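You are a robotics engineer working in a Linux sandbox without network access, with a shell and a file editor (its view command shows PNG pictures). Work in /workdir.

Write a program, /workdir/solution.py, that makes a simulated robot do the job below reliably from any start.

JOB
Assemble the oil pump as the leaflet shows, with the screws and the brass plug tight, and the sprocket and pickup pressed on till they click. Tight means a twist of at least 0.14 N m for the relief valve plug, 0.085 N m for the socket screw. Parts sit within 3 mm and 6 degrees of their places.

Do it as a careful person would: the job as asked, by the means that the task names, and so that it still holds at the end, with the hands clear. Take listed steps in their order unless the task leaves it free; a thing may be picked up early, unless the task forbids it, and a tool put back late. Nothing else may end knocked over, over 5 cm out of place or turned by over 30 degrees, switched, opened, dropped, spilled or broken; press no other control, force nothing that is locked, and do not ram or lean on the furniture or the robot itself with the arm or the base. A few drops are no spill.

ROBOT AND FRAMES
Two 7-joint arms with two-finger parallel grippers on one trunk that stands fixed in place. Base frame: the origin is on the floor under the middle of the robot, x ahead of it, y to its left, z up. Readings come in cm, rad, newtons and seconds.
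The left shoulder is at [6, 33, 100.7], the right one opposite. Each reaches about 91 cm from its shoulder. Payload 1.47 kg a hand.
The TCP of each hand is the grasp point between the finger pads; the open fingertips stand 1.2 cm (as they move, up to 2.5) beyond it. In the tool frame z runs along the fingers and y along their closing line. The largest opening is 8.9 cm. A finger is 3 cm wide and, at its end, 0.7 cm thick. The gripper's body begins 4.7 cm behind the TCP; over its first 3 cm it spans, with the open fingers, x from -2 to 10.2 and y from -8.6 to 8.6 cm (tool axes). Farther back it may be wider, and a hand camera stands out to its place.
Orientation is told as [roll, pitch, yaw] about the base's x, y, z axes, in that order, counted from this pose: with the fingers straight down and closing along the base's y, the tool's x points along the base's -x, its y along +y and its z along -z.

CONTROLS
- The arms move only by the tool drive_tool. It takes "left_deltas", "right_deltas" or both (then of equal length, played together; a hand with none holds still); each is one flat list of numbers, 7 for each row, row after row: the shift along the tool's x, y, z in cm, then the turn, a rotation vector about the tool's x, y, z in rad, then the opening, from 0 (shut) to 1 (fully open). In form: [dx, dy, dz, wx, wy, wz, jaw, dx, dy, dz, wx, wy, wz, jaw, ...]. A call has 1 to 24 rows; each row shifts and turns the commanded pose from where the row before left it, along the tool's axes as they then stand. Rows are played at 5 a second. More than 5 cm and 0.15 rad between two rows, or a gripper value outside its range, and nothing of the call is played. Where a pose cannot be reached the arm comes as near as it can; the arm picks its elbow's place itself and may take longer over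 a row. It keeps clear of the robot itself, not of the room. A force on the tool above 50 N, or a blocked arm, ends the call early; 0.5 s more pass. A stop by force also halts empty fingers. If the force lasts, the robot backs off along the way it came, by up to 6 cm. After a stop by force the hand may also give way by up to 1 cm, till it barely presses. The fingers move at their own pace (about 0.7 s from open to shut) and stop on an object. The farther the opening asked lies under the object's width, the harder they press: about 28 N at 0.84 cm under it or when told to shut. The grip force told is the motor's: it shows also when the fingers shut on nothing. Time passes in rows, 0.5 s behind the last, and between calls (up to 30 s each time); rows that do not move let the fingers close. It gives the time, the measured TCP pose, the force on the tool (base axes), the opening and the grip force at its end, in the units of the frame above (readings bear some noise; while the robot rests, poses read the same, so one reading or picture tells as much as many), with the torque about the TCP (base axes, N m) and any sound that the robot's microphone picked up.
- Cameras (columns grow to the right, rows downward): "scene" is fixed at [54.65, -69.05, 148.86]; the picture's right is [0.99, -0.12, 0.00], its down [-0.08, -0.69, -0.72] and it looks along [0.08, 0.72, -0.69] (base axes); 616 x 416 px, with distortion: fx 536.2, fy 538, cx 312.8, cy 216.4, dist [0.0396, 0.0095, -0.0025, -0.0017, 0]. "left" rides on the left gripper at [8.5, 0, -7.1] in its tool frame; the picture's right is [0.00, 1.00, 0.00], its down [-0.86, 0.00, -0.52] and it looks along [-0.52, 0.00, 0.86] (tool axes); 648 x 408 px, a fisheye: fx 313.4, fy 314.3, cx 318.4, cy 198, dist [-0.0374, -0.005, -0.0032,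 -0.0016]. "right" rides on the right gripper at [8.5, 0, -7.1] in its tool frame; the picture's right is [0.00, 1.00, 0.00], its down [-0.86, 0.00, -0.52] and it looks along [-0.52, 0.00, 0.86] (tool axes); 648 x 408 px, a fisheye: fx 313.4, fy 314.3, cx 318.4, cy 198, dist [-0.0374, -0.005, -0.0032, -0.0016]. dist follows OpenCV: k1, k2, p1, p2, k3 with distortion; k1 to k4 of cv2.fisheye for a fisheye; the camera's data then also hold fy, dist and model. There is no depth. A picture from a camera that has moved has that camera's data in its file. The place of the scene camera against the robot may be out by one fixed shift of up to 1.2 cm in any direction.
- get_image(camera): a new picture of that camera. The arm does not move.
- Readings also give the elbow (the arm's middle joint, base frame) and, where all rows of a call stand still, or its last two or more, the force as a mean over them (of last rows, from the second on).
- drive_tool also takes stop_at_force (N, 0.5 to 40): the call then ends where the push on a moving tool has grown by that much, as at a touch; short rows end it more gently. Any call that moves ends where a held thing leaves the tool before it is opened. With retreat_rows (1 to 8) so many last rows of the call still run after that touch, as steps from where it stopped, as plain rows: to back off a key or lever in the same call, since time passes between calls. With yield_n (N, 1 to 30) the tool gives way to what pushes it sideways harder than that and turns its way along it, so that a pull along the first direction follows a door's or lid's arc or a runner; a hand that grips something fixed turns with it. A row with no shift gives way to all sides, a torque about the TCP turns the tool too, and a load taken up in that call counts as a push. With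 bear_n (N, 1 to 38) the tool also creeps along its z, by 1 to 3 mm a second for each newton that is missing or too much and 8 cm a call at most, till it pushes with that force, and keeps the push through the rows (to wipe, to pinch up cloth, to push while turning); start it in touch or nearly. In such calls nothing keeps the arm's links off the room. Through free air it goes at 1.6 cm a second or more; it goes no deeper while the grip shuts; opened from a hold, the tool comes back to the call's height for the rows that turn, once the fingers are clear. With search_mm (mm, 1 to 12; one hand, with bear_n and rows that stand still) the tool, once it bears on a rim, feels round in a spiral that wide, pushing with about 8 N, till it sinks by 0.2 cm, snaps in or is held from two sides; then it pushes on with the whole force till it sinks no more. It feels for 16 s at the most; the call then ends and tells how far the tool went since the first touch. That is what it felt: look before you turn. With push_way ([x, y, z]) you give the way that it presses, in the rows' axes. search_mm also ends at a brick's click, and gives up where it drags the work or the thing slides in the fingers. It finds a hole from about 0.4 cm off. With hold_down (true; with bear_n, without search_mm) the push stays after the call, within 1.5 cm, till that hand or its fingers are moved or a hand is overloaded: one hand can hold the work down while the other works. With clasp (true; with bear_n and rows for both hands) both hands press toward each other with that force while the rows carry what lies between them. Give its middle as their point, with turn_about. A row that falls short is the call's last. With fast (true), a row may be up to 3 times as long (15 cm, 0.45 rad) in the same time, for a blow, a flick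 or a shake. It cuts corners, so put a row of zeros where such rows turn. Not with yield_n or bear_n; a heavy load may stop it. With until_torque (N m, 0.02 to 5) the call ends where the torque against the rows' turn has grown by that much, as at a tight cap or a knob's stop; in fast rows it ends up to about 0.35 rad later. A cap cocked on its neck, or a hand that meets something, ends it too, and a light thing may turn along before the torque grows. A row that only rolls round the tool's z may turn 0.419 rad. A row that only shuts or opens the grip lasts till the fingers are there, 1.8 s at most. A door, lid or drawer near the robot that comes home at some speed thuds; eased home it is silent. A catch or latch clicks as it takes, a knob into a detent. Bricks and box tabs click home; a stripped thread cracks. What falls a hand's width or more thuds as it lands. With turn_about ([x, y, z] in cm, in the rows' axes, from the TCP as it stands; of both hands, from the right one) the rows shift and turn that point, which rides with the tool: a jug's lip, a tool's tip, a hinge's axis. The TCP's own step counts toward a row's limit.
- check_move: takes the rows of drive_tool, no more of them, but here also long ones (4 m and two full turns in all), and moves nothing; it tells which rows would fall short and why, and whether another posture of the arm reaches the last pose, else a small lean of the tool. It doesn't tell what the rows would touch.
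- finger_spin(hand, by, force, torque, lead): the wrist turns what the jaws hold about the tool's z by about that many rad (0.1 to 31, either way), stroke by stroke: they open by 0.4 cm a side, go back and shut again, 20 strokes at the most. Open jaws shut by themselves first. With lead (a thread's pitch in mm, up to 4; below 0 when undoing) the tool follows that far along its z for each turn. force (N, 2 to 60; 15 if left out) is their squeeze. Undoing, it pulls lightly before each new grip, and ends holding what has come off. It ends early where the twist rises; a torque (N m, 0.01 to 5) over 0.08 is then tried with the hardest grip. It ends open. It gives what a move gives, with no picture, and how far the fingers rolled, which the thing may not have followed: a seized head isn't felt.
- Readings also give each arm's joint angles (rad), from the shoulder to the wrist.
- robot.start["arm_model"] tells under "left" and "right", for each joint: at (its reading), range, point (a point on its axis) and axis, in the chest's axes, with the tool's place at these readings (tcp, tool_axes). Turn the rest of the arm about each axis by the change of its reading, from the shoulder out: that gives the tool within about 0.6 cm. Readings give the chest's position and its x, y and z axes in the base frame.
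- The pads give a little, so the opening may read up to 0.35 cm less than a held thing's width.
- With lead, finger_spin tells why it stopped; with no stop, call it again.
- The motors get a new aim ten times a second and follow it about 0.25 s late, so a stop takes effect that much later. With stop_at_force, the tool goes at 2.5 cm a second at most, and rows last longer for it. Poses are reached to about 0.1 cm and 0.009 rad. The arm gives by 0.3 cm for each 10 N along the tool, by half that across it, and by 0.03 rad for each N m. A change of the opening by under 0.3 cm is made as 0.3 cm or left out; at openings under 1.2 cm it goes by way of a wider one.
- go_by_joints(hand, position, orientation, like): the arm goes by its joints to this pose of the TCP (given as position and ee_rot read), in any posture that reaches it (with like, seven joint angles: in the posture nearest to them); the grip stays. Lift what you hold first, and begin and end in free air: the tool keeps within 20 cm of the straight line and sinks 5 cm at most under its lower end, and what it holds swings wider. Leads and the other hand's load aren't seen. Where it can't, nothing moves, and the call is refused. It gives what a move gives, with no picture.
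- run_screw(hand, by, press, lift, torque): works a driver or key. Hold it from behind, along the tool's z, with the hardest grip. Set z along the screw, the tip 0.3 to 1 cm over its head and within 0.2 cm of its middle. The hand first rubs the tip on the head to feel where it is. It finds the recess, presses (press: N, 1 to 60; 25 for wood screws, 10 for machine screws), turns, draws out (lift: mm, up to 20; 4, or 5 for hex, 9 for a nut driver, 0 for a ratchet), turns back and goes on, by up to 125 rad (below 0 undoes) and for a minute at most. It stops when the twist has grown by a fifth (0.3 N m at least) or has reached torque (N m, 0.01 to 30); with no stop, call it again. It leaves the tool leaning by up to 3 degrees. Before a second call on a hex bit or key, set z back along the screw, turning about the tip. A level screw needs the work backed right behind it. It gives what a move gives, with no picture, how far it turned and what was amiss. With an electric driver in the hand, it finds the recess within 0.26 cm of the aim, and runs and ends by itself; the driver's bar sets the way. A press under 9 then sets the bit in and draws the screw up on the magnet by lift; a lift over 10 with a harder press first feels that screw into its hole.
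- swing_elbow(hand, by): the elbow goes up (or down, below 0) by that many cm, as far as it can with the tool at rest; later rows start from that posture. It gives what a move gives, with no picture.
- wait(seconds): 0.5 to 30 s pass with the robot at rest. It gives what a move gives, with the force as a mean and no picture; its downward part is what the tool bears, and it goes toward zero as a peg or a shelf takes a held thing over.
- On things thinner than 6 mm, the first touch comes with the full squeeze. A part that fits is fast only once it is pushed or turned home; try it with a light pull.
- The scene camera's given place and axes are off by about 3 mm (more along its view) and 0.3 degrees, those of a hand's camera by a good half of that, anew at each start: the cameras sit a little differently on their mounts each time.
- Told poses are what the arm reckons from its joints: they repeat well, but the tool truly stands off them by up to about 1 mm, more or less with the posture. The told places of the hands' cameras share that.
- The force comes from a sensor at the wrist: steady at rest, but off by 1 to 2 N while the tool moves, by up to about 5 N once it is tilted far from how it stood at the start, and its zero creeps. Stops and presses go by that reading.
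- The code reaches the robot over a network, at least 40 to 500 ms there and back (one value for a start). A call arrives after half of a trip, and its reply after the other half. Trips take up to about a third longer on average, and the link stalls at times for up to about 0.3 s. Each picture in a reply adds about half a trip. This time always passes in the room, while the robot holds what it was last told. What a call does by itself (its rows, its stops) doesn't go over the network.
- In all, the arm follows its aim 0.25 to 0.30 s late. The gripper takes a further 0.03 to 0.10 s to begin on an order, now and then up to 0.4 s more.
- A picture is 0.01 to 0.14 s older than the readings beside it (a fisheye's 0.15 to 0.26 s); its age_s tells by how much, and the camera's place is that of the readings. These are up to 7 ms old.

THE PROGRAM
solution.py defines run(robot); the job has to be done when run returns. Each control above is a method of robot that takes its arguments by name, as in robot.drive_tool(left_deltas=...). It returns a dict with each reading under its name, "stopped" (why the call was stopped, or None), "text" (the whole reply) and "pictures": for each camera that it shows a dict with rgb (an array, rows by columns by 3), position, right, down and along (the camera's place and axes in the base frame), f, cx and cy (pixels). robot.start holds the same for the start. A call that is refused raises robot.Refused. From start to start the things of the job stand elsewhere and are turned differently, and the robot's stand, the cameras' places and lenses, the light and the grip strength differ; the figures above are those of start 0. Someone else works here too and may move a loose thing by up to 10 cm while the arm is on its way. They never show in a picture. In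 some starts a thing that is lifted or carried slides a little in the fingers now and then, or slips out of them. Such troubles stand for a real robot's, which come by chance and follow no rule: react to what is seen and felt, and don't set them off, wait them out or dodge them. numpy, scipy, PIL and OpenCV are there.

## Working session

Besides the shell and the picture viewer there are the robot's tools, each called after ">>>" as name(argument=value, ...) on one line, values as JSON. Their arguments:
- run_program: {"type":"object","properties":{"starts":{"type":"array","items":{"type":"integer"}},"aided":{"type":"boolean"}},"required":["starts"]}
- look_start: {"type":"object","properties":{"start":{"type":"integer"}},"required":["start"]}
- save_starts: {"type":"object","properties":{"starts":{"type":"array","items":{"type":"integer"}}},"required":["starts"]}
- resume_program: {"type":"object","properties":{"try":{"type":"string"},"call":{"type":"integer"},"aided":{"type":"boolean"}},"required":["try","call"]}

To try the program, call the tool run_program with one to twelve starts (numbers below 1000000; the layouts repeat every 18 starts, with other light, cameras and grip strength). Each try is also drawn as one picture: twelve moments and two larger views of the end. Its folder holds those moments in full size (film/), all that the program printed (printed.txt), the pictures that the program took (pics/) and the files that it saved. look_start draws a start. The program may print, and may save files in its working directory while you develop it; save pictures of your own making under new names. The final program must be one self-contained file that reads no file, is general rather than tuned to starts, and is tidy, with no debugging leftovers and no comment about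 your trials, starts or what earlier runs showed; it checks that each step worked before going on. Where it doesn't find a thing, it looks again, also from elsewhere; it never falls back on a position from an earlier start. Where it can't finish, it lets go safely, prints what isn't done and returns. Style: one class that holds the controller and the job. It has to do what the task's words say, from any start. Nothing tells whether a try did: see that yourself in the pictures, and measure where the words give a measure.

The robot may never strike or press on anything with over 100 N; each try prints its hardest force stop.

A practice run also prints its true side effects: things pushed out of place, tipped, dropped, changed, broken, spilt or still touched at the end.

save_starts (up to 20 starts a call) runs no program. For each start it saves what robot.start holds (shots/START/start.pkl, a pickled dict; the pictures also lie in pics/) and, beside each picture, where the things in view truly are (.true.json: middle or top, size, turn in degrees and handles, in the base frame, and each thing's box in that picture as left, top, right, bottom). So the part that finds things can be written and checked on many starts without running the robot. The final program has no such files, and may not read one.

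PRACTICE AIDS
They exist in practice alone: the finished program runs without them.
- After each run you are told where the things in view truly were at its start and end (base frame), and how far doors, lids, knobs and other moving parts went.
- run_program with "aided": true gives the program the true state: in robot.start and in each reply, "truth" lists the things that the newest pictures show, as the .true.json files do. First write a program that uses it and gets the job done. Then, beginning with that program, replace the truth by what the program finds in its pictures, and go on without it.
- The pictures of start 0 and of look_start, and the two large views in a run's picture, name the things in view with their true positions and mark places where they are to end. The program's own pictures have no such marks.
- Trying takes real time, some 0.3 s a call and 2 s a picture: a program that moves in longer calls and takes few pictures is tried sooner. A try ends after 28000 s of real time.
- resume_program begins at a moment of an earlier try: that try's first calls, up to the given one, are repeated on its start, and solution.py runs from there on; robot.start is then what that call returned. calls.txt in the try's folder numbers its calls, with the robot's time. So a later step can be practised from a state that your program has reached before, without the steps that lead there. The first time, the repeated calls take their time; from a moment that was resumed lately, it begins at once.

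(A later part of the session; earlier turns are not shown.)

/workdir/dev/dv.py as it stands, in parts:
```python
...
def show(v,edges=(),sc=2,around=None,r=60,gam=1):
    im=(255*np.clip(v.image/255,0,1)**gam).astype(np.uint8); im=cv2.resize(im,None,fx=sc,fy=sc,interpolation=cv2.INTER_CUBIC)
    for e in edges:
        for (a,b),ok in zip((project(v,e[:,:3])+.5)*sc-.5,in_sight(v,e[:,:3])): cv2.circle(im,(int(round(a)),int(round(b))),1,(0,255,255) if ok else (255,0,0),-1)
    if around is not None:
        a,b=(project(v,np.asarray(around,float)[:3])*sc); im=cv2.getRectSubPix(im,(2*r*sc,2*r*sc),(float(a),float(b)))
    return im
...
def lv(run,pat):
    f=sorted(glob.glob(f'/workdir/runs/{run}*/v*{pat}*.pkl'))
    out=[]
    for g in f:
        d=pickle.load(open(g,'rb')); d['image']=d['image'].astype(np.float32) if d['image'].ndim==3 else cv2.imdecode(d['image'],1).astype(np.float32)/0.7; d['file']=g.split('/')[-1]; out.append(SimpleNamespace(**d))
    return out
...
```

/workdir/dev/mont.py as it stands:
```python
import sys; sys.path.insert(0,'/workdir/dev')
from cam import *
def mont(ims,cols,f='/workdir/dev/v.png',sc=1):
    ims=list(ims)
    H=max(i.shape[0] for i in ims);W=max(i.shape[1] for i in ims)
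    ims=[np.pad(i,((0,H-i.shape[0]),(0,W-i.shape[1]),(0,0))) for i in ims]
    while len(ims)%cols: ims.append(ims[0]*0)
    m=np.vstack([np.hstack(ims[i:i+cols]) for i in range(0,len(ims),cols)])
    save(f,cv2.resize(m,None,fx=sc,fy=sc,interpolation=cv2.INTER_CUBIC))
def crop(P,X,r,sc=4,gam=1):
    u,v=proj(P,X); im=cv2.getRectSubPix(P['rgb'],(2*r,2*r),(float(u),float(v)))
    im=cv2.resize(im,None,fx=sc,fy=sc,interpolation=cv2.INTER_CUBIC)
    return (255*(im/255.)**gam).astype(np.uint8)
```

>>> run_program(starts=[104,105,106,107,108,109,110,111,112,113,114,115], aided=true)

```text
start 104: the program ran to its end; ended at 1712 s after 864 calls; force stops 0; side effects: none; picture: runs/026_start104/film.png
truly, at the start (base frame, cm): pump housing middle [72.6, -0.8, 76.7], turned -106.0 degrees; dowel pin middle [59.0, 23.0, 75.9], turned -90.0 degrees; dowel pin middle [59.0, 19.0, 75.9], turned -90.0 degrees; idler spindle middle [59.0, 14.5, 76.2], turned -90.0 degrees; idler gear middle [75.5, 13.2, 75.1], turned -58.0 degrees; drive gear middle [64.0, 14.5, 78.2], turned -90.0 degrees; relief plunger middle [64.0, 23.0, 75.6], turned -90.0 degrees; relief spring middle [64.0, 19.0, 75.8], turned -90.0 degrees; pump cover middle [74.9, 25.4, 75.3], turned -108.0 degrees; socket screw middle [58.9, -18.1, 75.8], turned -90.0 degrees; socket screw middle [58.9, -21.7, 75.8], turned -90.0 degrees; socket screw middle [58.9, -25.3, 75.8], turned -90.0 degrees; socket screw middle [58.9, -28.9, 75.8], turned -90.0 degrees; relief valve plug middle [63.9, -18.7, 75.8], turned -90.0 degrees; drive sprocket middle [69.6, -14.6, 74.8], turned -77.0 degrees; oil pickup middle [63.9, -23.9, 77.9], turned -90.0 degrees
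truly, at the end (base frame, cm): pump housing middle [59.8, -2.5, 76.7], turned -93.0 degrees; dowel pin middle [60.0, 3.3, 77.6], turned -91.0 degrees; dowel pin middle [59.6, -5.5, 77.6], turned -93.0 degrees; idler spindle middle [59.8, -2.8, 75.8], turned -92.0 degrees; idler gear middle [59.8, -2.8, 76.3], turned -56.0 degrees; drive gear middle [59.9, 0.5, 77.9], turned -76.0 degrees; pump cover middle [59.8, -1.1, 78.7], turned -93.0 degrees; socket screw middle [62.1, -5.6, 77.7], turned -112.0 degrees; socket screw middle [62.5, 3.0, 77.7], turned -115.0 degrees; socket screw middle [57.1, -5.3, 77.7], turned -111.0 degrees; relief valve plug middle [59.5, -7.7, 79.7], turned -151.0 degrees; drive sprocket middle [59.9, 0.5, 81.0], turned 23.0 degrees; oil pickup middle [57.7, -2.4, 80.8], turned -92.0 degrees; t-handle hex key middle [75.6, -26.4, 79.7], turned -90.0 degrees; yellow scrap tray middle [72.5, 45.5, 75.5], turned -90.0 degrees
ALL DONE

start 105: the program ran to its end; ended at 239 s after 160 calls; force stops 0; side effects: none; picture: runs/026_start105/film.png
truly, at the start (base frame, cm): pump housing middle [71.2, -2.6, 76.7], turned -77.0 degrees; dowel pin middle [59.0, 23.0, 75.9], turned -90.0 degrees; dowel pin middle [59.0, 19.0, 75.9], turned -90.0 degrees; idler spindle middle [59.0, 14.5, 76.2], turned -90.0 degrees; idler gear middle [81.1, 9.8, 75.1], turned -123.0 degrees; drive gear middle [64.0, 14.5, 78.2], turned -90.0 degrees; relief plunger middle [64.0, 23.0, 75.6], turned -90.0 degrees; relief spring middle [64.0, 19.0, 75.8], turned -90.0 degrees; pump cover middle [72.3, 25.3, 75.3], turned -74.0 degrees; socket screw middle [58.9, -18.1, 75.8], turned -90.0 degrees; socket screw middle [58.9, -21.7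, 75.8], turned -90.0 degrees; socket screw middle [58.9, -25.3, 75.8], turned -90.0 degrees; socket screw middle [58.9, -28.9, 75.8], turned -90.0 degrees; relief valve plug middle [63.9, -18.7, 75.8], turned -90.0 degrees; drive sprocket middle [82.7, -6.9, 74.8], turned -66.0 degrees; oil pickup middle [63.9, -23.9, 77.9], turned -90.0 degrees
truly, at the end (base frame, cm): pump housing middle [60.5, -2.3, 76.7], turned -92.0 degrees; dowel pin middle [59.0, 23.0, 75.9], turned -90.0 degrees; dowel pin middle [59.0, 19.0, 75.9], turned -90.0 degrees; idler spindle middle [60.5, -2.5, 75.8], turned -92.0 degrees; idler gear middle [60.5, -2.5, 76.3], turned 88.0 degrees; drive gear middle [63.5, 7.9, 77.2], turned -77.0 degrees; relief plunger middle [64.0, 23.0, 75.6], turned -90.0 degrees; relief spring middle [64.0, 19.0, 75.8], turned -90.0 degrees; pump cover middle [72.3, 25.3, 75.3], turned -74.0 degrees; socket screw middle [58.9, -18.1, 75.8], turned -90.0 degrees; socket screw middle [58.9, -21.7, 75.8], turned -90.0 degrees; socket screw middle [58.9, -25.3, 75.8], turned -90.0 degrees; socket screw middle [58.9, -28.9, 75.8], turned -90.0 degrees; relief valve plug middle [63.9, -18.7, 75.8], turned -90.0 degrees; drive sprocket middle [82.7, -6.9, 74.8], turned -66.0 degrees; oil pickup middle [63.9, -23.9, 77.9], turned -90.0 degrees
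FAIL fit the drive gear: the drive gear slipped out of the left hand (call 156)

start 106: the program ran to its end; ended at 314 s after 208 calls; force stops 0; side effects: none; picture: runs/026_start106/film.png
truly, at the start (base frame, cm): pump housing middle [73.9, -1.5, 76.7], turned -112.0 degrees; dowel pin middle [59.0, 23.0, 75.9], turned -90.0 degrees; dowel pin middle [59.0, 19.0, 75.9], turned -90.0 degrees; idler spindle middle [59.0, 14.5, 76.2], turned -90.0 degrees; idler gear middle [60.4, 4.2, 75.1], turned -65.0 degrees; drive gear middle [64.0, 14.5, 78.2], turned -90.0 degrees; relief plunger middle [64.0, 23.0, 75.6], turned -90.0 degrees; relief spring middle [64.0, 19.0, 75.8], turned -90.0 degrees; pump cover middle [74.0, 23.3, 75.3], turned -99.0 degrees; socket screw middle [58.9, -18.1, 75.8], turned -90.0 degrees; socket screw middle [58.9, -21.7, 75.8], turned -90.0 degrees; socket screw middle [58.9, -25.3, 75.8], turned -90.0 degrees; socket screw middle [58.9, -28.9, 75.8], turned -90.0 degrees; relief valve plug middle [63.9, -18.7, 75.8], turned -90.0 degrees; drive sprocket middle [61.0, -3.4, 74.8], turned -91.0 degrees; oil pickup middle [63.9, -23.9, 77.9], turned -90.0 degrees
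truly, at the end (base frame, cm): pump housing middle [60.0, -2.5, 76.7], turned -88.0 degrees; dowel pin middle [59.0, 19.0, 75.9], turned -90.0 degrees; idler spindle middle [60.0, -2.8, 75.8], turned -88.0 degrees; idler gear middle [60.0, -2.8, 76.3], turned -53.0 degrees; drive gear middle [60.0, 0.7, 78.6], turned -72.0 degrees; relief spring middle [64.0, 19.0, 75.8], turned -90.0 degrees; pump cover middle [74.0, 23.3, 75.3], turned -99.0 degrees; socket screw middle [58.9, -18.1, 75.8], turned -90.0 degrees; socket screw middle [58.9, -21.7, 75.8], turned -90.0 degrees; socket screw middle [58.9, -25.3, 75.8], turned -90.0 degrees; socket screw middle [58.9, -28.9, 75.8], turned -90.0 degrees; relief valve plug middle [63.9, -18.7, 75.8], turned -90.0 degrees; drive sprocket middle [68.1, -12.5, 74.8], turned -91.0 degrees; oil pickup middle [63.9, -23.9, 77.9], turned -90.0 degrees; t-handle hex key middle [75.6, -26.4, 79.7], turned -90.0 degrees; pump leaflet middle [97.7, -4.3, 87.3], turned -75.0 degrees
FAIL fit the drive gear: the drive gear stands +0.8 cm off its seat (call 204)

start 107: the program ran to its end; ended at 694 s after 412 calls; force stops 0; side effects: none; picture: runs/026_start107/film.png
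truly, at the start (base frame, cm): pump housing middle [72.9, -2.2, 76.7], turned -116.0 degrees; dowel pin middle [59.0, 23.0, 75.9], turned -90.0 degrees; dowel pin middle [59.0, 19.0, 75.9], turned -90.0 degrees; idler spindle middle [59.0, 14.5, 76.2], turned -90.0 degrees; idler gear middle [70.8, 13.9, 75.1], turned -82.0 degrees; drive gear middle [64.0, 14.5, 78.2], turned -90.0 degrees; relief plunger middle [64.0, 23.0, 75.6], turned -90.0 degrees; relief spring middle [64.0, 19.0, 75.8], turned -90.0 degrees; pump cover middle [78.0, 24.1, 75.3], turned -52.0 degrees; socket screw middle [58.9, -18.1, 75.8], turned -90.0 degrees; socket screw middle [58.9, -21.7, 75.8], turned -90.0 degrees; socket screw middle [58.9, -25.3, 75.8], turned -90.0 degrees; relief valve plug middle [63.9, -18.7, 75.8], turned -90.0 degrees; drive sprocket middle [75.6, -17.9, 74.8], turned -83.0 degrees; oil pickup middle [63.9, -23.9, 77.9], turned -90.0 degrees; pad pin middle [59.0, 60.7, 75.9], turned 0.0 degrees
truly, at the end (base frame, cm): pump housing middle [60.2, -2.4, 76.7], turned -91.0 degrees; idler spindle middle [60.2, -2.7, 75.8], turned -91.0 degrees; idler gear middle [60.2, -2.7, 76.3], turned -91.0 degrees; drive gear middle [60.2, 0.5, 77.9], turned -72.0 degrees; pump cover middle [77.8, 24.3, 75.3], turned -53.0 degrees; socket screw middle [58.9, -18.1, 75.8], turned -90.0 degrees; socket screw middle [58.9, -21.7, 75.8], turned -90.0 degrees; socket screw middle [58.9, -25.3, 75.8], turned -90.0 degrees; socket screw middle [58.9, -28.9, 75.8], turned -90.0 degrees; relief valve plug middle [60.1, -7.7, 79.7], turned -149.0 degrees; drive sprocket middle [75.6, -17.9, 74.8], turned -83.0 degrees; oil pickup middle [63.9, -23.9, 77.9], turned -90.0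 degrees; yellow scrap tray middle [72.5, 45.5, 75.5], turned -90.0 degrees; t-handle hex key middle [75.6, -26.4, 79.7], turned -90.0 degrees; rusty pad middle [72.2, 61.4, 74.7], turned -83.0 degrees; cracked pad middle [81.8, 61.4, 74.7], turned -83.0 degrees
FAIL fit the cover: the cover slipped out of the left hand (call 408)

start 108: the program ran to its end; ended at 371 s after 197 calls; force stops 0; side effects: op drive is still touched; picture: runs/026_start108/film.png
truly, at the start (base frame, cm): pump housing middle [72.6, -1.0, 76.7], turned -119.0 degrees; dowel pin middle [59.0, 23.0, 75.9], turned -90.0 degrees; dowel pin middle [59.0, 19.0, 75.9], turned -90.0 degrees; idler spindle middle [59.0, 14.5, 76.2], turned -90.0 degrees; idler gear middle [72.1, 12.6, 75.1], turned -88.0 degrees; drive gear middle [64.0, 14.5, 78.2], turned -90.0 degrees; relief plunger middle [64.0, 23.0, 75.6], turned -90.0 degrees; relief spring middle [64.0, 19.0, 75.8], turned -90.0 degrees; pump cover middle [72.6, 22.9, 75.3], turned -86.0 degrees; socket screw middle [58.9, -18.1, 75.8], turned -90.0 degrees; socket screw middle [58.9, -21.7, 75.8], turned -90.0 degrees; socket screw middle [58.9, -25.3, 75.8], turned -90.0 degrees; socket screw middle [58.9, -28.9, 75.8], turned -90.0 degrees; relief valve plug middle [63.9, -18.7, 75.8], turned -90.0 degrees; drive sprocket middle [59.4, -1.8, 74.8], turned -130.0 degrees; oil pickup middle [63.9, -23.9, 77.9], turned -90.0 degrees
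truly, at the end (base frame, cm): pump housing middle [60.6, -3.5, 76.7], turned -100.0 degrees; dowel pin middle [59.0, 23.0, 75.9], turned -90.0 degrees; dowel pin middle [59.0, 19.0, 75.9], turned -90.0 degrees; idler spindle middle [60.5, -3.8, 75.8], turned -90.0 degrees; idler gear middle [60.5, -3.8, 76.3], turned 137.0 degrees; drive gear middle [60.6, -0.6, 81.1], turned -39.0 degrees; relief plunger middle [64.0, 23.0, 75.6], turned -90.0 degrees; relief spring middle [64.0, 19.0, 75.8], turned -90.0 degrees; pump cover middle [72.6, 22.9, 75.3], turned -86.0 degrees; socket screw middle [58.9, -18.1, 75.8], turned -90.0 degrees; socket screw middle [58.9, -21.7, 75.8], turned -90.0 degrees; socket screw middle [58.9, -25.3, 75.8], turned -90.0 degrees; socket screw middle [58.9, -28.9, 75.8], turned -90.0 degrees; relief valve plug middle [63.9, -18.7, 75.8], turned -90.0 degrees; drive sprocket middle [64.1, -11.3, 74.8], turned -131.0 degrees; oil pickup middle [63.9, -23.9, 77.9], turned -90.0 degrees
FAIL fit the drive gear: the drive gear does not go into its place (call 193)

start 109: the program ran to its end; ended at 1236 s after 711 calls; force stops 0; side effects: op key is still touched; picture: runs/026_start109/film.png
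truly, at the start (base frame, cm): pump housing middle [70.2, -1.7, 76.7], turned -85.0 degrees; dowel pin middle [59.0, 23.0, 75.9], turned -90.0 degrees; dowel pin middle [59.0, 19.0, 75.9], turned -90.0 degrees; idler spindle middle [59.0, 14.5, 76.2], turned -90.0 degrees; idler gear middle [80.3, -0.6, 75.1], turned -87.0 degrees; drive gear middle [64.0, 14.5, 78.2], turned -90.0 degrees; relief plunger middle [64.0, 23.0, 75.6], turned -90.0 degrees; relief spring middle [64.0, 19.0, 75.8], turned -90.0 degrees; pump cover middle [83.4, 10.1, 75.3], turned -77.0 degrees; socket screw middle [58.9, -18.1, 75.8], turned -90.0 degrees; socket screw middle [58.9, -21.7, 75.8], turned -90.0 degrees; socket screw middle [58.9, -25.3, 75.8], turned -90.0 degrees; relief valve plug middle [63.9, -18.7, 75.8], turned -90.0 degrees; drive sprocket middle [73.1, -12.6, 74.8], turned -81.0 degrees; oil pickup middle [63.9, -23.9, 77.9], turned -90.0 degrees; pad pin middle [59.0, 60.7, 75.9], turned 0.0 degrees
truly, at the end (base frame, cm): pump housing middle [60.0, -1.3, 76.7], turned -88.0 degrees; dowel pin middle [59.8, 4.5, 77.6], turned -74.0 degrees; dowel pin middle [60.1, -4.3, 77.6], turned -86.0 degrees; idler gear middle [60.0, -1.6, 76.3], turned -124.0 degrees; drive gear middle [59.9, 1.7, 77.9], turned -71.0 degrees; pump cover middle [59.9, 0.1, 78.7], turned -88.0 degrees; socket screw middle [62.6, -4.1, 78.1], turned -165.0 degrees; socket screw middle [57.3, 4.3, 78.3], turned -88.0 degrees; socket screw middle [62.3, 4.4, 78.3], turned -88.0 degrees; socket screw middle [57.6, -4.3, 78.3], turned -88.0 degrees; relief valve plug middle [60.2, -6.5, 79.7], turned -145.0 degrees; drive sprocket middle [79.2, -10.2, 74.8], turned -80.0 degrees; oil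 pickup middle [63.9, -23.9, 77.9], turned -90.0 degrees; t-handle hex key middle [62.2, -5.8, 79.4], turned 5.0 degrees; yellow scrap tray middle [72.5, 45.5, 75.5], turned -90.0 degrees; pump leaflet middle [99.7, -0.7, 87.3], turned -90.0 degrees
FAIL tighten the screws: a screw does not get tight (call 707)

start 110: the program ran to its end; ended at 1551 s after 868 calls; force stops 0; side effects: none; picture: runs/026_start110/film.png
truly, at the start (base frame, cm): pump housing middle [68.6, -2.0, 76.7], turned -67.0 degrees; dowel pin middle [59.0, 23.0, 75.9], turned -90.0 degrees; dowel pin middle [59.0, 19.0, 75.9], turned -90.0 degrees; idler spindle middle [59.0, 14.5, 76.2], turned -90.0 degrees; idler gear middle [72.8, 14.1, 75.1], turned -69.0 degrees; drive gear middle [64.0, 14.5, 78.2], turned -90.0 degrees; relief plunger middle [64.0, 23.0, 75.6], turned -90.0 degrees; relief spring middle [64.0, 19.0, 75.8], turned -90.0 degrees; pump cover middle [82.3, 11.9, 75.3], turned -91.0 degrees; socket screw middle [58.9, -18.1, 75.8], turned -90.0 degrees; socket screw middle [58.9, -21.7, 75.8], turned -90.0 degrees; socket screw middle [58.9, -25.3, 75.8], turned -90.0 degrees; socket screw middle [58.9, -28.9, 75.8], turned -90.0 degrees; relief valve plug middle [63.9, -18.7, 75.8], turned -90.0 degrees; drive sprocket middle [69.7, -17.0, 74.8], turned -107.0 degrees; oil pickup middle [63.9, -23.9, 77.9], turned -90.0 degrees
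truly, at the end (base frame, cm): pump housing middle [59.6, -2.0, 76.7], turned -96.0 degrees; dowel pin middle [60.2, 3.8, 77.6], turned -92.0 degrees; dowel pin middle [59.3, -5.0, 77.6], turned -96.0 degrees; idler spindle middle [59.6, -2.3, 75.8], turned -95.0 degrees; idler gear middle [59.6, -2.3, 76.3], turned -60.0 degrees; drive gear middle [59.9, 1.0, 77.9], turned -77.0 degrees; pump cover middle [59.7, -0.6, 78.7], turned -96.0 degrees; socket screw middle [61.8, -5.2, 77.7], turned -114.0 degrees; socket screw middle [62.6, 3.4, 77.7], turned -132.0 degrees; socket screw middle [56.8, -4.7, 77.7], turned -114.0 degrees; relief valve plug middle [59.1, -7.2, 79.7], turned -154.0 degrees; drive sprocket middle [59.9, 1.0, 81.0], turned 100.0 degrees; oil pickup middle [57.5, -1.8, 80.8], turned -97.0 degrees; t-handle hex key middle [75.6, -26.4, 79.7], turned -90.0 degrees; yellow scrap tray middle [72.5, 45.5, 75.5], turned -90.0 degrees; pad pin middle [59.0, 60.7, 75.9], turned 0.0 degrees
ALL DONE

start 111: the program ran to its end; ended at 1220 s after 723 calls; force stops 0; side effects: op key is still touched; picture: runs/026_start111/film.png
truly, at the start (base frame, cm): pump housing middle [69.2, -1.1, 76.7], turned -57.0 degrees; dowel pin middle [59.0, 23.0, 75.9], turned -90.0 degrees; dowel pin middle [59.0, 19.0, 75.9], turned -90.0 degrees; idler spindle middle [59.0, 14.5, 76.2], turned -90.0 degrees; idler gear middle [73.4, 10.5, 75.1], turned -96.0 degrees; drive gear middle [64.0, 14.5, 78.2], turned -90.0 degrees; relief plunger middle [64.0, 23.0, 75.6], turned -90.0 degrees; relief spring middle [64.0, 19.0, 75.8], turned -90.0 degrees; pump cover middle [72.4, 21.1, 75.3], turned -84.0 degrees; socket screw middle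 [58.9, -18.1, 75.8], turned -90.0 degrees; socket screw middle [58.9, -21.7, 75.8], turned -90.0 degrees; socket screw middle [58.9, -25.3, 75.8], turned -90.0 degrees; socket screw middle [58.9, -28.9, 75.8], turned -90.0 degrees; relief valve plug middle [63.9, -18.7, 75.8], turned -90.0 degrees; drive sprocket middle [75.4, -16.2, 74.8], turned -91.0 degrees; oil pickup middle [63.9, -23.9, 77.9], turned -90.0 degrees
truly, at the end (base frame, cm): pump housing middle [59.0, 0.1, 76.7], turned -86.0 degrees; dowel pin middle [58.7, 5.8, 77.6], turned -90.0 degrees; dowel pin middle [59.2, -3.0, 77.6], turned -98.0 degrees; idler gear middle [59.1, -0.2, 76.3], turned -84.0 degrees; drive gear middle [58.8, 3.0, 77.9], turned -68.0 degrees; pump cover middle [59.0, 1.4, 78.7], turned -86.0 degrees; socket screw middle [61.7, -2.7, 78.3], turned -86.0 degrees; socket screw middle [56.2, 5.6, 78.3], turned -87.0 degrees; socket screw middle [61.2, 5.9, 78.3], turned -86.0 degrees; socket screw middle [56.7, -3.0, 78.3], turned -86.0 degrees; relief valve plug middle [59.4, -5.2, 79.7], turned -161.0 degrees; drive sprocket middle [75.4, -16.2, 74.8], turned -91.0 degrees; oil pickup middle [63.9, -23.9, 77.9], turned -90.0 degrees; t-handle hex key middle [63.2, -5.5, 79.9], turned -25.0 degrees; pump leaflet middle [93.9, -0.1, 87.3], turned -83.0 degrees; yellow scrap tray middle [72.5, 45.5, 75.5], turned -90.0 degrees
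FAIL tighten the screws: a screw does not get tight (call 719)

start 112: the program ran to its end; ended at 329 s after 198 calls; force stops 0; side effects: none; picture: runs/026_start112/film.png
truly, at the start (base frame, cm): pump housing middle [74.3, -2.7, 76.7], turned -114.0 degrees; dowel pin middle [59.0, 23.0, 75.9], turned -90.0 degrees; dowel pin middle [59.0, 19.0, 75.9], turned -90.0 degrees; idler spindle middle [59.0, 14.5, 76.2], turned -90.0 degrees; idler gear middle [64.7, 5.0, 75.1], turned -96.0 degrees; drive gear middle [64.0, 14.5, 78.2], turned -90.0 degrees; relief plunger middle [64.0, 22.9, 75.6], turned -84.0 degrees; relief spring middle [64.0, 19.0, 75.8], turned -90.0 degrees; pump cover middle [77.3, 24.7, 75.3], turned -75.0 degrees; socket screw middle [58.9, -18.1, 75.8], turned -90.0 degrees; socket screw middle [58.9, -21.7, 75.8], turned -90.0 degrees; socket screw middle [58.9, -25.3, 75.8], turned -90.0 degrees; socket screw middle [58.9, -28.9, 75.8], turned -90.0 degrees; relief valve plug middle [63.9, -18.7, 75.8], turned -90.0 degrees; drive sprocket middle [64.3, -3.2, 74.8], turned -121.0 degrees; oil pickup middle [63.9, -23.9, 77.9], turned -90.0 degrees
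truly, at the end (base frame, cm): pump housing middle [60.2, -2.3, 76.7], turned -90.0 degrees; dowel pin middle [59.0, 23.0, 75.9], turned -90.0 degrees; dowel pin middle [59.0, 19.0, 75.9], turned -90.0 degrees; idler spindle middle [60.2, -2.6, 75.8], turned -103.0 degrees; idler gear middle [60.2, -2.7, 76.3], turned -80.0 degrees; drive gear middle [64.0, 13.8, 78.7], turned -90.0 degrees; relief plunger middle [64.0, 22.9, 75.6], turned -84.0 degrees; relief spring middle [64.0, 19.0, 75.8], turned -90.0 degrees; pump cover middle [77.3, 24.7, 75.3], turned -75.0 degrees; socket screw middle [58.9, -18.1, 75.8], turned -90.0 degrees; socket screw middle [58.9, -21.7, 75.8], turned -90.0 degrees; socket screw middle [58.9, -25.3, 75.8], turned -90.0 degrees; socket screw middle [58.9, -28.9, 75.8], turned -90.0 degrees; relief valve plug middle [63.9, -18.7, 75.8], turned -90.0 degrees; drive sprocket middle [64.7, -12.3, 74.8], turned -113.0 degrees; oil pickup middle [63.9, -23.9, 77.9], turned -90.0 degrees
FAIL fit the drive gear: the drive gear slipped out of the left hand (call 194)

start 113: the program ran to its end; ended at 1292 s after 763 calls; force stops 0; side effects: op key is still touched; picture: runs/026_start113/film.png
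truly, at the start (base frame, cm): pump housing middle [73.8, -2.3, 76.7], turned -95.0 degrees; dowel pin middle [59.0, 23.0, 75.9], turned -90.0 degrees; dowel pin middle [59.0, 19.0, 75.9], turned -90.0 degrees; idler spindle middle [59.0, 14.5, 76.2], turned -90.0 degrees; idler gear middle [61.2, 3.8, 75.1], turned -72.0 degrees; drive gear middle [64.0, 14.5, 78.2], turned -90.0 degrees; relief plunger middle [64.0, 23.0, 75.6], turned -90.0 degrees; relief spring middle [64.0, 19.0, 75.8], turned -90.0 degrees; pump cover middle [75.7, 25.5, 75.3], turned -57.0 degrees; socket screw middle [58.9, -18.1, 75.8], turned -90.0 degrees; socket screw middle [58.9, -21.7, 75.8], turned -90.0 degrees; socket screw middle [58.9, -25.3, 75.8], turned -90.0 degrees; socket screw middle [58.9, -28.9, 75.8], turned -90.0 degrees; relief valve plug middle [63.9, -18.7, 75.8], turned -90.0 degrees; drive sprocket middle [79.5, -16.2, 74.8], turned -108.0 degrees; oil pickup middle [63.9, -23.9, 77.9], turned -90.0 degrees
truly, at the end (base frame, cm): pump housing middle [57.6, -4.5, 76.7], turned -103.0 degrees; dowel pin middle [58.9, 1.1, 77.6], turned -98.0 degrees; dowel pin middle [56.9, -7.4, 77.6], turned -103.0 degrees; drive gear middle [58.3, -1.6, 77.9], turned -86.0 degrees; pump cover middle [57.9, -3.2, 78.7], turned -103.0 degrees; socket screw middle [59.4, -7.9, 77.7], turned -121.0 degrees; socket screw middle [56.5, 1.6, 77.7], turned -111.0 degrees; socket screw middle [61.3, 0.4, 78.3], turned -61.0 degrees; socket screw middle [54.5, -6.8, 78.3], turned -104.0 degrees; relief valve plug middle [56.4, -9.6, 79.7], turned 40.0 degrees; drive sprocket middle [79.5, -16.2, 74.8], turned -108.0 degrees; oil pickup middle [63.9, -23.9, 77.9], turned -90.0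 degrees; t-handle hex key middle [57.6, 2.9, 79.5], turned -9.0 degrees; yellow scrap tray middle [72.5, 45.5, 75.5], turned -90.0 degrees; pad pin middle [59.0, 60.7, 75.9], turned 0.0 degrees; pad pin middle [63.1, 60.7, 75.9], turned 180.0 degrees
FAIL tighten the screws: a screw does not get tight (call 759)

start 114: the program ran to its end; ended at 894 s after 494 calls; force stops 0; side effects: none; picture: runs/026_start114/film.png
truly, at the start (base frame, cm): pump housing middle [74.0, -4.7, 76.7], turned -86.0 degrees; dowel pin middle [59.0, 23.0, 75.9], turned -90.0 degrees; dowel pin middle [59.0, 19.0, 75.9], turned -90.0 degrees; idler spindle middle [59.0, 14.5, 76.2], turned -90.0 degrees; idler gear middle [65.0, 0.6, 75.1], turned -95.0 degrees; drive gear middle [64.0, 14.5, 78.2], turned -90.0 degrees; relief plunger middle [64.0, 23.0, 75.6], turned -90.0 degrees; relief spring middle [64.0, 19.0, 75.8], turned -90.0 degrees; pump cover middle [87.3, 19.1, 75.3], turned -57.0 degrees; socket screw middle [58.9, -18.1, 75.8], turned -90.0 degrees; socket screw middle [58.9, -21.7, 75.8], turned -90.0 degrees; socket screw middle [58.9, -25.3, 75.8], turned -90.0 degrees; socket screw middle [58.9, -28.9, 75.8], turned -90.0 degrees; relief valve plug middle [63.9, -18.7, 75.8], turned -90.0 degrees; drive sprocket middle [73.5, -17.6, 74.8], turned -97.0 degrees; oil pickup middle [63.9, -23.9, 77.9], turned -90.0 degrees
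truly, at the end (base frame, cm): pump housing middle [60.2, -2.2, 76.7], turned -91.0 degrees; dowel pin middle [60.4, 3.5, 77.6], turned -83.0 degrees; dowel pin middle [60.1, -5.3, 77.6], turned -88.0 degrees; drive gear middle [60.3, 0.7, 77.9], turned -71.0 degrees; pump cover middle [60.2, -0.9, 78.7], turned -91.0 degrees; socket screw middle [62.7, -5.2, 78.3], turned -86.0 degrees; socket screw middle [58.6, -17.2, 76.6], turned -91.0 degrees; socket screw middle [58.9, -25.3, 75.8], turned -90.0 degrees; socket screw middle [58.9, -28.9, 75.8], turned -90.0 degrees; relief valve plug middle [60.1, -7.5, 79.7], turned -151.0 degrees; drive sprocket middle [73.5, -17.6, 74.8], turned -97.0 degrees; oil pickup middle [63.9, -23.9, 77.9], turned -90.0 degrees; t-handle hex key middle [75.6, -26.4, 79.7], turned -90.0 degrees; yellow scrap tray middle [72.5, 45.5, 75.5], turned -90.0 degrees; pad pin middle [59.0, 60.7, 75.9], turned 0.0 degrees; pad pin middle [63.1, 60.7, 75.9], turned 180.0 degrees
FAIL set screw 2: the screw slipped out of the right hand (call 490)

start 115: the program ran to its end; ended at 283 s after 176 calls; force stops 0; side effects: none; picture: runs/026_start115/film.png
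truly, at the start (base frame, cm): pump housing middle [71.3, -4.3, 76.7], turned -69.0 degrees; dowel pin middle [59.0, 23.0, 75.9], turned -90.0 degrees; dowel pin middle [59.0, 19.0, 75.9], turned -90.0 degrees; idler spindle middle [59.0, 14.5, 76.2], turned -90.0 degrees; idler gear middle [64.4, 7.8, 75.1], turned -120.0 degrees; drive gear middle [64.0, 14.5, 78.2], turned -90.0 degrees; relief plunger middle [64.0, 23.0, 75.6], turned -90.0 degrees; relief spring middle [64.0, 19.0, 75.8], turned -90.0 degrees; pump cover middle [81.2, 20.9, 75.3], turned -101.0 degrees; socket screw middle [58.9, -18.1, 75.8], turned -90.0 degrees; socket screw middle [58.9, -21.7, 75.8], turned -90.0 degrees; socket screw middle [58.9, -25.3, 75.8], turned -90.0 degrees; socket screw middle [58.9, -28.9, 75.8], turned -90.0 degrees; relief valve plug middle [63.9, -18.7, 75.8], turned -90.0 degrees; drive sprocket middle [60.6, -12.7, 74.8], turned -100.0 degrees; oil pickup middle [63.9, -23.9, 77.9], turned -90.0 degrees
truly, at the end (base frame, cm): pump housing middle [59.8, -2.1, 76.7], turned -85.0 degrees; dowel pin middle [59.0, 19.0, 75.9], turned -90.0 degrees; idler spindle middle [59.8, -2.4, 75.8], turned -86.0 degrees; idler gear middle [59.8, -2.4, 76.3], turned 95.0 degrees; drive gear middle [59.5, 1.0, 78.6], turned -68.0 degrees; relief spring middle [64.0, 19.0, 75.8], turned -90.0 degrees; pump cover middle [81.2, 20.9, 75.3], turned -101.0 degrees; socket screw middle [58.9, -18.1, 75.8], turned -90.0 degrees; socket screw middle [58.9, -21.7, 75.8], turned -90.0 degrees; socket screw middle [58.9, -25.3, 75.8], turned -90.0 degrees; socket screw middle [58.9, -28.9, 75.8], turned -90.0 degrees; relief valve plug middle [63.9, -18.7, 75.8], turned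 -90.0 degrees; drive sprocket middle [60.6, -12.7, 74.8], turned -100.0 degrees; oil pickup middle [63.9, -23.9, 77.9], turned -90.0 degrees; t-handle hex key middle [75.6, -26.4, 79.7], turned -90.0 degrees; pump leaflet middle [98.9, -10.7, 87.3], turned -85.0 degrees
FAIL fit the drive gear: the drive gear stands +0.7 cm off its seat (call 172)
```

```bash
cd /workdir/runs; for s in 104 105 106 107 108 109 110 111 112 113 114 115; do echo "== $s $(ls -l --time-style=+%T 026_start$s/log.txt | awk '{print $6}')"; grep -h "MOVED" 026_start$s/log.txt | cut -c1-120 | head -4; grep -h "true\[" 026_start$s/log.txt | awk '{ if ($3==p) print; p=$3 }' | cut -c7-120 | head -7; done
```

```text
== 104 10:15:51
true[124 242s] idler gear [-0.11  0.03  0.07] tilt 0 w 3.68 F 28.4
true[241 425s] dowel [-0.1   0.06  0.11] tilt 2 w 0.8 F 28.1
true[490 911s] screw [-0.03 -0.02  0.03] tilt 2 w 1.0 F 28.4
true[514 948s] screw [-0.02  0.01 -0.  ] tilt 3 w 1.0 F 27.6
true[537 983s] screw [-0.08  0.03  0.03] tilt 1 w 0.92 F 27.9
== 105 09:32:49
true[117 186s] idler gear [ 0.04 -0.06  0.15] tilt 0 w 3.69 F 27.8
true[125 198s] idler gear [-0.18 -0.06  0.2 ] tilt 0 w 3.69 F 28.0
true[156 237s] drive gear [6.22 4.57 4.75] tilt 30 w 0.0 F 21.6
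== 106 09:33:39
== 107 09:46:44
      MOVED[94 172s] idler gear [76.2 12.2 75.1] [78.2 11.6 75.1]
true[121 210s] idler gear [-0.14  0.01  0.04] tilt 0 w 3.68 F 28.2
true[243 377s] dowel [-0.01  0.02  0.06] tilt 3 w 0.81 F 27.8
true[408 691s] cover [1.24 0.04 1.8 ] tilt 0 w 0.0 F 22.8
== 108 09:36:05
true[169 301s] drive gear [-0.47 -0.03 -0.05] tilt 12 w 1.2 F 28.0
true[192 366s] drive gear [-0.56  0.01 -0.13] tilt 16 w 1.15 F 27.8
== 109 10:03:20
      MOVED[21 61s] drive sprocket [ 73.1 -12.6  74.8] [ 79.2 -10.2  74.8]
true[90 158s] spindle [-0.06 -0.08 -0.02] tilt 1 w 1.2 F 27.6
true[127 210s] idler gear [ 0.02 -0.05 -0.12] tilt 0 w 3.68 F 28.0
true[255 380s] dowel [-0.07 -0.    0.07] tilt 3 w 0.81 F 28.2
true[433 718s] cover [ 0.02 -0.01 -0.05] tilt 0 w 2.39 F 27.9
true[510 823s] screw [-0.   -0.08 -0.11] tilt 3 w 0.99 F 27.8
true[533 852s] screw [-0.01  0.   -0.09] tilt 2 w 0.99 F 27.9
true[556 881s] screw [-0.01 -0.11 -0.12] tilt 2 w 0.99 F 27.9
== 110 10:13:35
true[222 330s] dowel [-0.08  0.04  0.13] tilt 4 w 0.84 F 27.9
true[401 672s] cover [ 0.03 -0.05  0.01] tilt 0 w 2.39 F 28.0
true[475 773s] screw [-0.09 -0.   -0.04] tilt 1 w 0.93 F 27.6
true[504 807s] screw [-0.06  0.03 -0.06] tilt 1 w 0.99 F 27.7
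true[530 843s] screw [-0.12 -0.05 -0.01] tilt 1 w 0.84 F 27.5
== 111 10:01:02
      MOVED[602 930s] pump housing [59.6 -2.3 76.7] [59.5 -0.5 76.7]
      MOVED[602 930s] idler gear [59.6 -2.6 76.3] [59.5 -0.7 76.3]
      MOVED[602 930s] pump cover [59.5 -0.9 78.7] [59.3  0.9 78.7]
true[125 202s] idler gear [ 0.01 -0.02  0.06] tilt 0 w 3.67 F 28.4
true[136 214s] idler gear [-0.07  0.03  0.04] tilt 5 w 3.67 F 28.0
true[207 320s] dowel [-0.34  0.06 -0.09] tilt 7 w 0.79 F 28.2
true[239 359s] dowel [-0.02  0.08  0.06] tilt 3 w 0.79 F 27.5
true[505 801s] screw [-0.07 -0.02  0.01] tilt 1 w 1.0 F 28.2
true[528 828s] screw [-0.08 -0.01 -0.02] tilt 1 w 1.0 F 27.9
true[552 858s] screw [-0.07  0.02  0.01] tilt 1 w 0.96 F 28.0
== 112 09:33:51
      MOVED[36 91s] drive sprocket [64.8  3.1 74.8] [64.9  4.5 74.8]
true[156 275s] idler gear [-0.06 -0.02  0.01] tilt 6 w 3.7 F 27.6
true[157 277s] idler gear [-0.07 -0.02 -0.03] tilt 12 w 3.7 F 27.1
true[194 326s] drive gear [-0.69  0.02  3.1 ] tilt 23 w 0.0 F 22.8
== 113 10:06:59
      MOVED[672 1121s] pump housing [59.9 -2.7 76.7] [59.1 -3.4 76.7]
      MOVED[712 1190s] pump housing [59.  -3.3 76.7] [57.1 -3.7 76.7]
      MOVED[712 1190s] idler gear [59.  -3.5 76.3] [57.  -3.9 76.3]
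      MOVED[712 1190s] pump cover [59.2 -2.  78.7] [57.7 -2.5 78.7]
true[136 223s] idler gear [ 0.02 -0.04  0.21] tilt 0 w 3.68 F 27.7
true[257 372s] dowel [-0.02  0.07  0.  ] tilt 2 w 0.8 F 27.7
true[418 696s] cover [ 0.   -0.06  0.14] tilt 5 w 2.39 F 27.9
true[423 700s] cover [0.07 0.   0.05] tilt 0 w 2.39 F 27.8
true[490 791s] screw [-0.04  0.01 -0.02] tilt 3 w 0.99 F 27.7
true[515 820s] screw [-0.03  0.    0.  ] tilt 0 w 0.99 F 27.8
true[538 849s] screw [-0.07  0.01  0.05] tilt 1 w 0.84 F 28.2
== 114 09:51:48
true[245 421s] dowel [0.03 0.09 0.04] tilt 2 w 0.8 F 28.5
true[418 782s] cover [-0.01 -0.05 -0.06] tilt 0 w 2.4 F 27.5
true[427 794s] cover [-0.    0.01  0.11] tilt 4 w 2.4 F 28.6
true[429 801s] cover [0.04 0.06 0.  ] tilt 0 w 2.4 F 27.8
true[487 885s] screw [ 0.08 -0.   -0.  ] tilt 1 w 0.92 F 27.7
true[490 890s] screw [ 4.13 -5.79  4.13] tilt 0 w 0.0 F 22.2
== 115 09:34:03
```

```bash
cd /workdir/runs && for s in 105 112 106 115 108; do echo "== $s"; sed -n '/fit the drive gear/,$p' 026_start$s/log.txt | cut -c1-190; done; echo == 107; sed -n '/fit the cover/,$p' 026_start107/log.txt | cut -c1-150;  echo == 114; sed -n '/set screw 1/,$p' 026_start114/log.txt | cut -c1-150
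```

```text
== 105
## fit the drive gear
    match[141] pin rack 1.0 [61.48 18.62 74.15 -0.  ] 1.00 1.34
   grip left drive gear 1.22 [ 1.02 -0.21  0.3 ] [-0.    0.    7.51]
      true[150 230s] drive gear [-0.11  0.01  0.17] tilt 1 w 1.22 F 27.6
   inspect True [ 0.02 -0.03 -0.01] [ 0. -0. -0.]
      true[156 237s] drive gear [6.22 4.57 4.75] tilt 30 w 0.0 F 21.6
      [156 237s] drive_tool stopped in row 4 (left hand): the held thing left the tool 
[('run', 1263), ('fit_drive_gear', 1005), ('insert', 940), ('approach', 675), ('travel', 531), ('follow', 506), ('drive', 484), ('call', 1186), ('call', 454)]
FAIL fit the drive gear: the drive gear slipped out of the left hand (call 156)
== 112
## fit the drive gear
    match[183] pin rack 1.0 [61.52 18.47 74.08  0.01] 1.00 1.33
   grip left drive gear 1.19 [ 0.24  0.46 -0.62] [ 0.03 -0.    7.45]
      true[191 322s] drive gear [ 0.   -0.06  0.1 ] tilt 1 w 1.19 F 28.1
      true[194 326s] drive gear [-0.69  0.02  3.1 ] tilt 23 w 0.0 F 22.8
      [194 326s] drive_tool stopped in row 1 (left hand): the held thing left the tool 
[('run', 1263), ('fit_drive_gear', 1003), ('shift', 491), ('drive', 484), ('call', 1186), ('call', 454)]
FAIL fit the drive gear: the drive gear slipped out of the left hand (call 194)
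== 106
## fit the drive gear
    match[163] pin rack 1.0 [61.53 18.44 74.02 -0.01] 0.99 1.32
   grip left drive gear 1.21 [ 2.07 -0.63  0.51] [-0.03  0.    7.45]
      true[172 266s] drive gear [ 0.1  -0.04  0.08] tilt 0 w 1.21 F 27.7
   inspect True [ 0.06 -0.01  0.01] [-0.  0.  0.]
    match[180] housing 1.0 [60.27 -1.21 73.97 -1.58] 0.97 1.22
      [182 278s] drive_tool stopped in row 11 (left hand): touch 
   press 9 2.66 -> 2.75 [-0.2 -0.2 -1.7]
      [188 291s] drive_tool stopped in row 3 (left hand): it sank and bears again, or is held from two sides {'the left tool went since the first touch': [-0.38, -0.05, -1.44]}
   press 14 1.19 -> 1.19 [-1.   0.6  1.3]
   leave drive gear [-0.28 -0.11  1.19] 1.21
      [200 307s] drive_tool stopped in row 10 (left hand): touch 
   press 6 8.16 -> 8.15 [0.1 0.1 1. ]
   excess 0.75
[('run', 1263), ('fit_drive_gear', 1007), ('check_seat', 980)]
FAIL fit the drive gear: the drive gear stands +0.8 cm off its seat (call 204)
== 115
## fit the drive gear
    match[132] pin rack 1.0 [61.46 18.47 74.07  0.  ] 1.00 1.34
   grip left drive gear 1.2 [ 0.47  0.11 -0.03] [ 0.01 -0.01  7.48]
      true[141 236s] drive gear [0.03 0.06 0.08] tilt 1 w 1.2 F 27.8
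   inspect True [ 0.03 -0.03  0.  ] [-0.   -0.    0.01]
    match[149] housing 1.0 [59.71 -0.85 74.02  4.79] 0.99 1.24
      [151 248s] drive_tool stopped in row 12 (left hand): touch 
   press 9 2.62 -> 2.72 [ 0.6  0.5 -1.9]
      [156 259s] drive_tool stopped in row 3 (left hand): it sank and bears again, or is held from two sides {'the left tool went since the first touch': [-0.24, -0.07, -1.45]}
   press 14 1.17 -> 1.16 [-0.6  0.7  1.3]
   leave drive gear [-0.07 -0.08  1.16] 1.2
      [168 276s] drive_tool stopped in row 10 (left hand): touch 
   press 6 8.10 -> 8.09 [ 0.5 -0.2  0.7]
   excess 0.69
[('run', 1263), ('fit_drive_gear', 1007), ('check_seat', 980)]
FAIL fit the drive gear: the drive gear stands +0.7 cm off its seat (call 172)
== 108
## fit the drive gear
    match[145] pin rack 1.0 [61.48 18.5  74.1   0.  ] 1.00 1.34
   grip left drive gear 1.2 [ 2.23 -0.79  0.8 ] [ 0.05 -0.01  7.43]
      true[153 263s] drive gear [ 0.02 -0.02  0.16] tilt 1 w 1.2 F 28.5
   inspect True [0.08 0.   0.01] [ 0. -0.  0.]
    match[161] housing 1.0 [59.79 -1.04 74.06 -1.57] 1.00 1.26
      [163 276s] drive_tool stopped in row 12 (left hand): touch 
   press 9 2.65 -> 2.65 [ 1.  -0.3  0.4]
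      true[169 301s] drive gear [-0.47 -0.03 -0.05] tilt 12 w 1.2 F 28.0
      [169 301s] drive_tool  {'the left tool went since the first touch': [0.2, -0.04, -0.34]}
    match[173] housing 1.0 [60.11 -1.55 74.04 -1.63] 0.95 1.24
      [175 310s] drive_tool stopped in row 13 (left hand): touch 
   press 9 2.49 -> 2.45 [-0.5 -0.3  1.2]
      [181 334s] drive_tool  {'the left tool went since the first touch': [0.1, -0.15, -0.04]}
    match[185] housing 1.0 [60.42 -1.74 74.04 -1.68] 0.94 1.30
      [187 343s] drive_tool stopped in row 12 (left hand): touch 
   press 9 2.53 -> 2.50 [-0.3  0.4  1. ]
      true[192 366s] drive gear [-0.56  0.01 -0.13] tilt 16 w 1.15 F 27.8
      [192 366s] drive_tool  {'the left tool went since the first touch': [0.0, 0.12, -0.46]}
[('run', 1263), ('fit_drive_gear', 1005), ('insert', 955)]
FAIL fit the drive gear: the drive gear does not go into its place (call 193)
== 107
## fit the cover
    plan left cover 143.0 [ 26. -19.] False
    match[400] cover 1.0 [77.98 24.16 74.03  5.38] 0.92 1.39
    plan left cover 143.0 [ 26. -19.] False
    plan left cover 143.0 [ 26. -19.] False
    plan left cover 143.0 [ 26. -19.] False
   grip left cover 2.32 [0.39 0.06 0.52] [-0.25  0.43  4.55]
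      true[407 689s] cover [0.07 0.04 0.04] tilt 0 w 2.32 F 27.6
      true[408 691s] cover [1.24 0.04 1.8 ] tilt 0 w 0.0 F 22.8
      [408 691s] drive_tool stopped in row 3 (left hand): the held thing left the tool 
[('run', 1263), ('fit_cover', 1042), ('fetch', 836), ('set_aside', 822), ('travel', 531), ('follow', 506), ('drive', 484), ('call', 1186), ('call', 45
FAIL fit the cover: the cover slipped out of the left hand (call 408)
== 114
## set screw 1
    match[455] screw rack 1.0 [ 61.39 -23.57  74.02  -0.01] 0.87 1.22
   grip right screw 0.92 [0.07 0.36 0.14] [-0.75 -0.    4.16]
      true[464 854s] screw [ 0.03 -0.07 -0.03] tilt 0 w 0.92 F 27.4
    match[469] housing 1.0 [60.33 -0.86 73.97 -1.6 ] 0.97 1.20
   leave screw [-0.08 -0.05  3.2 ] 0.92
== mark 13 call 476 t 871.7
## set screw 2
    match[479] screw rack 1.0 [ 61.41 -23.57  74.    -0.01] 0.96 1.36
   grip right screw 0.92 [0.02 0.14 0.26] [0.78 0.01 4.17]
      true[487 885s] screw [ 0.08 -0.   -0.  ] tilt 1 w 0.92 F 27.7
      true[490 890s] screw [ 4.13 -5.79  4.13] tilt 0 w 0.0 F 22.2
      [490 890s] drive_tool stopped in row 6 (right hand): the held thing left the tool 
[('run', 1263), ('set_screw', 1068), ('insert', 940), ('approach', 675), ('travel', 531), ('follow', 506), ('drive', 484), ('call', 1186), ('call', 45
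FAIL set screw 2: the screw slipped out of the right hand (call 490)
```

```bash
cd /workdir/dev
ls ../runs/026_start114/film | head -20; cat > /tmp/a.py <<'E'
exec(open('/workdir/dev/dv.py').read())
ims=[]
for r,h,c in (('026_start105',0,[63.5,7.9,77]),('026_start112',0,[64,13.8,78]),('026_start107',0,[77.8,24.3,75]),('026_start114',1,[58.6,-17.2,76.6])):
    v=lv(r,'fail')[h]; ims.append(show(v,[],1))
mont(ims,2)
E
python3 /tmp/a.py
```

```text
00_0s.png
01_54s.png
02_82s.png
03_121s.png
04_156s.png
05_195s.png
06_243s.png
07_301s.png
08_378s.png
09_537s.png
10_735s.png
11_894s.png
```

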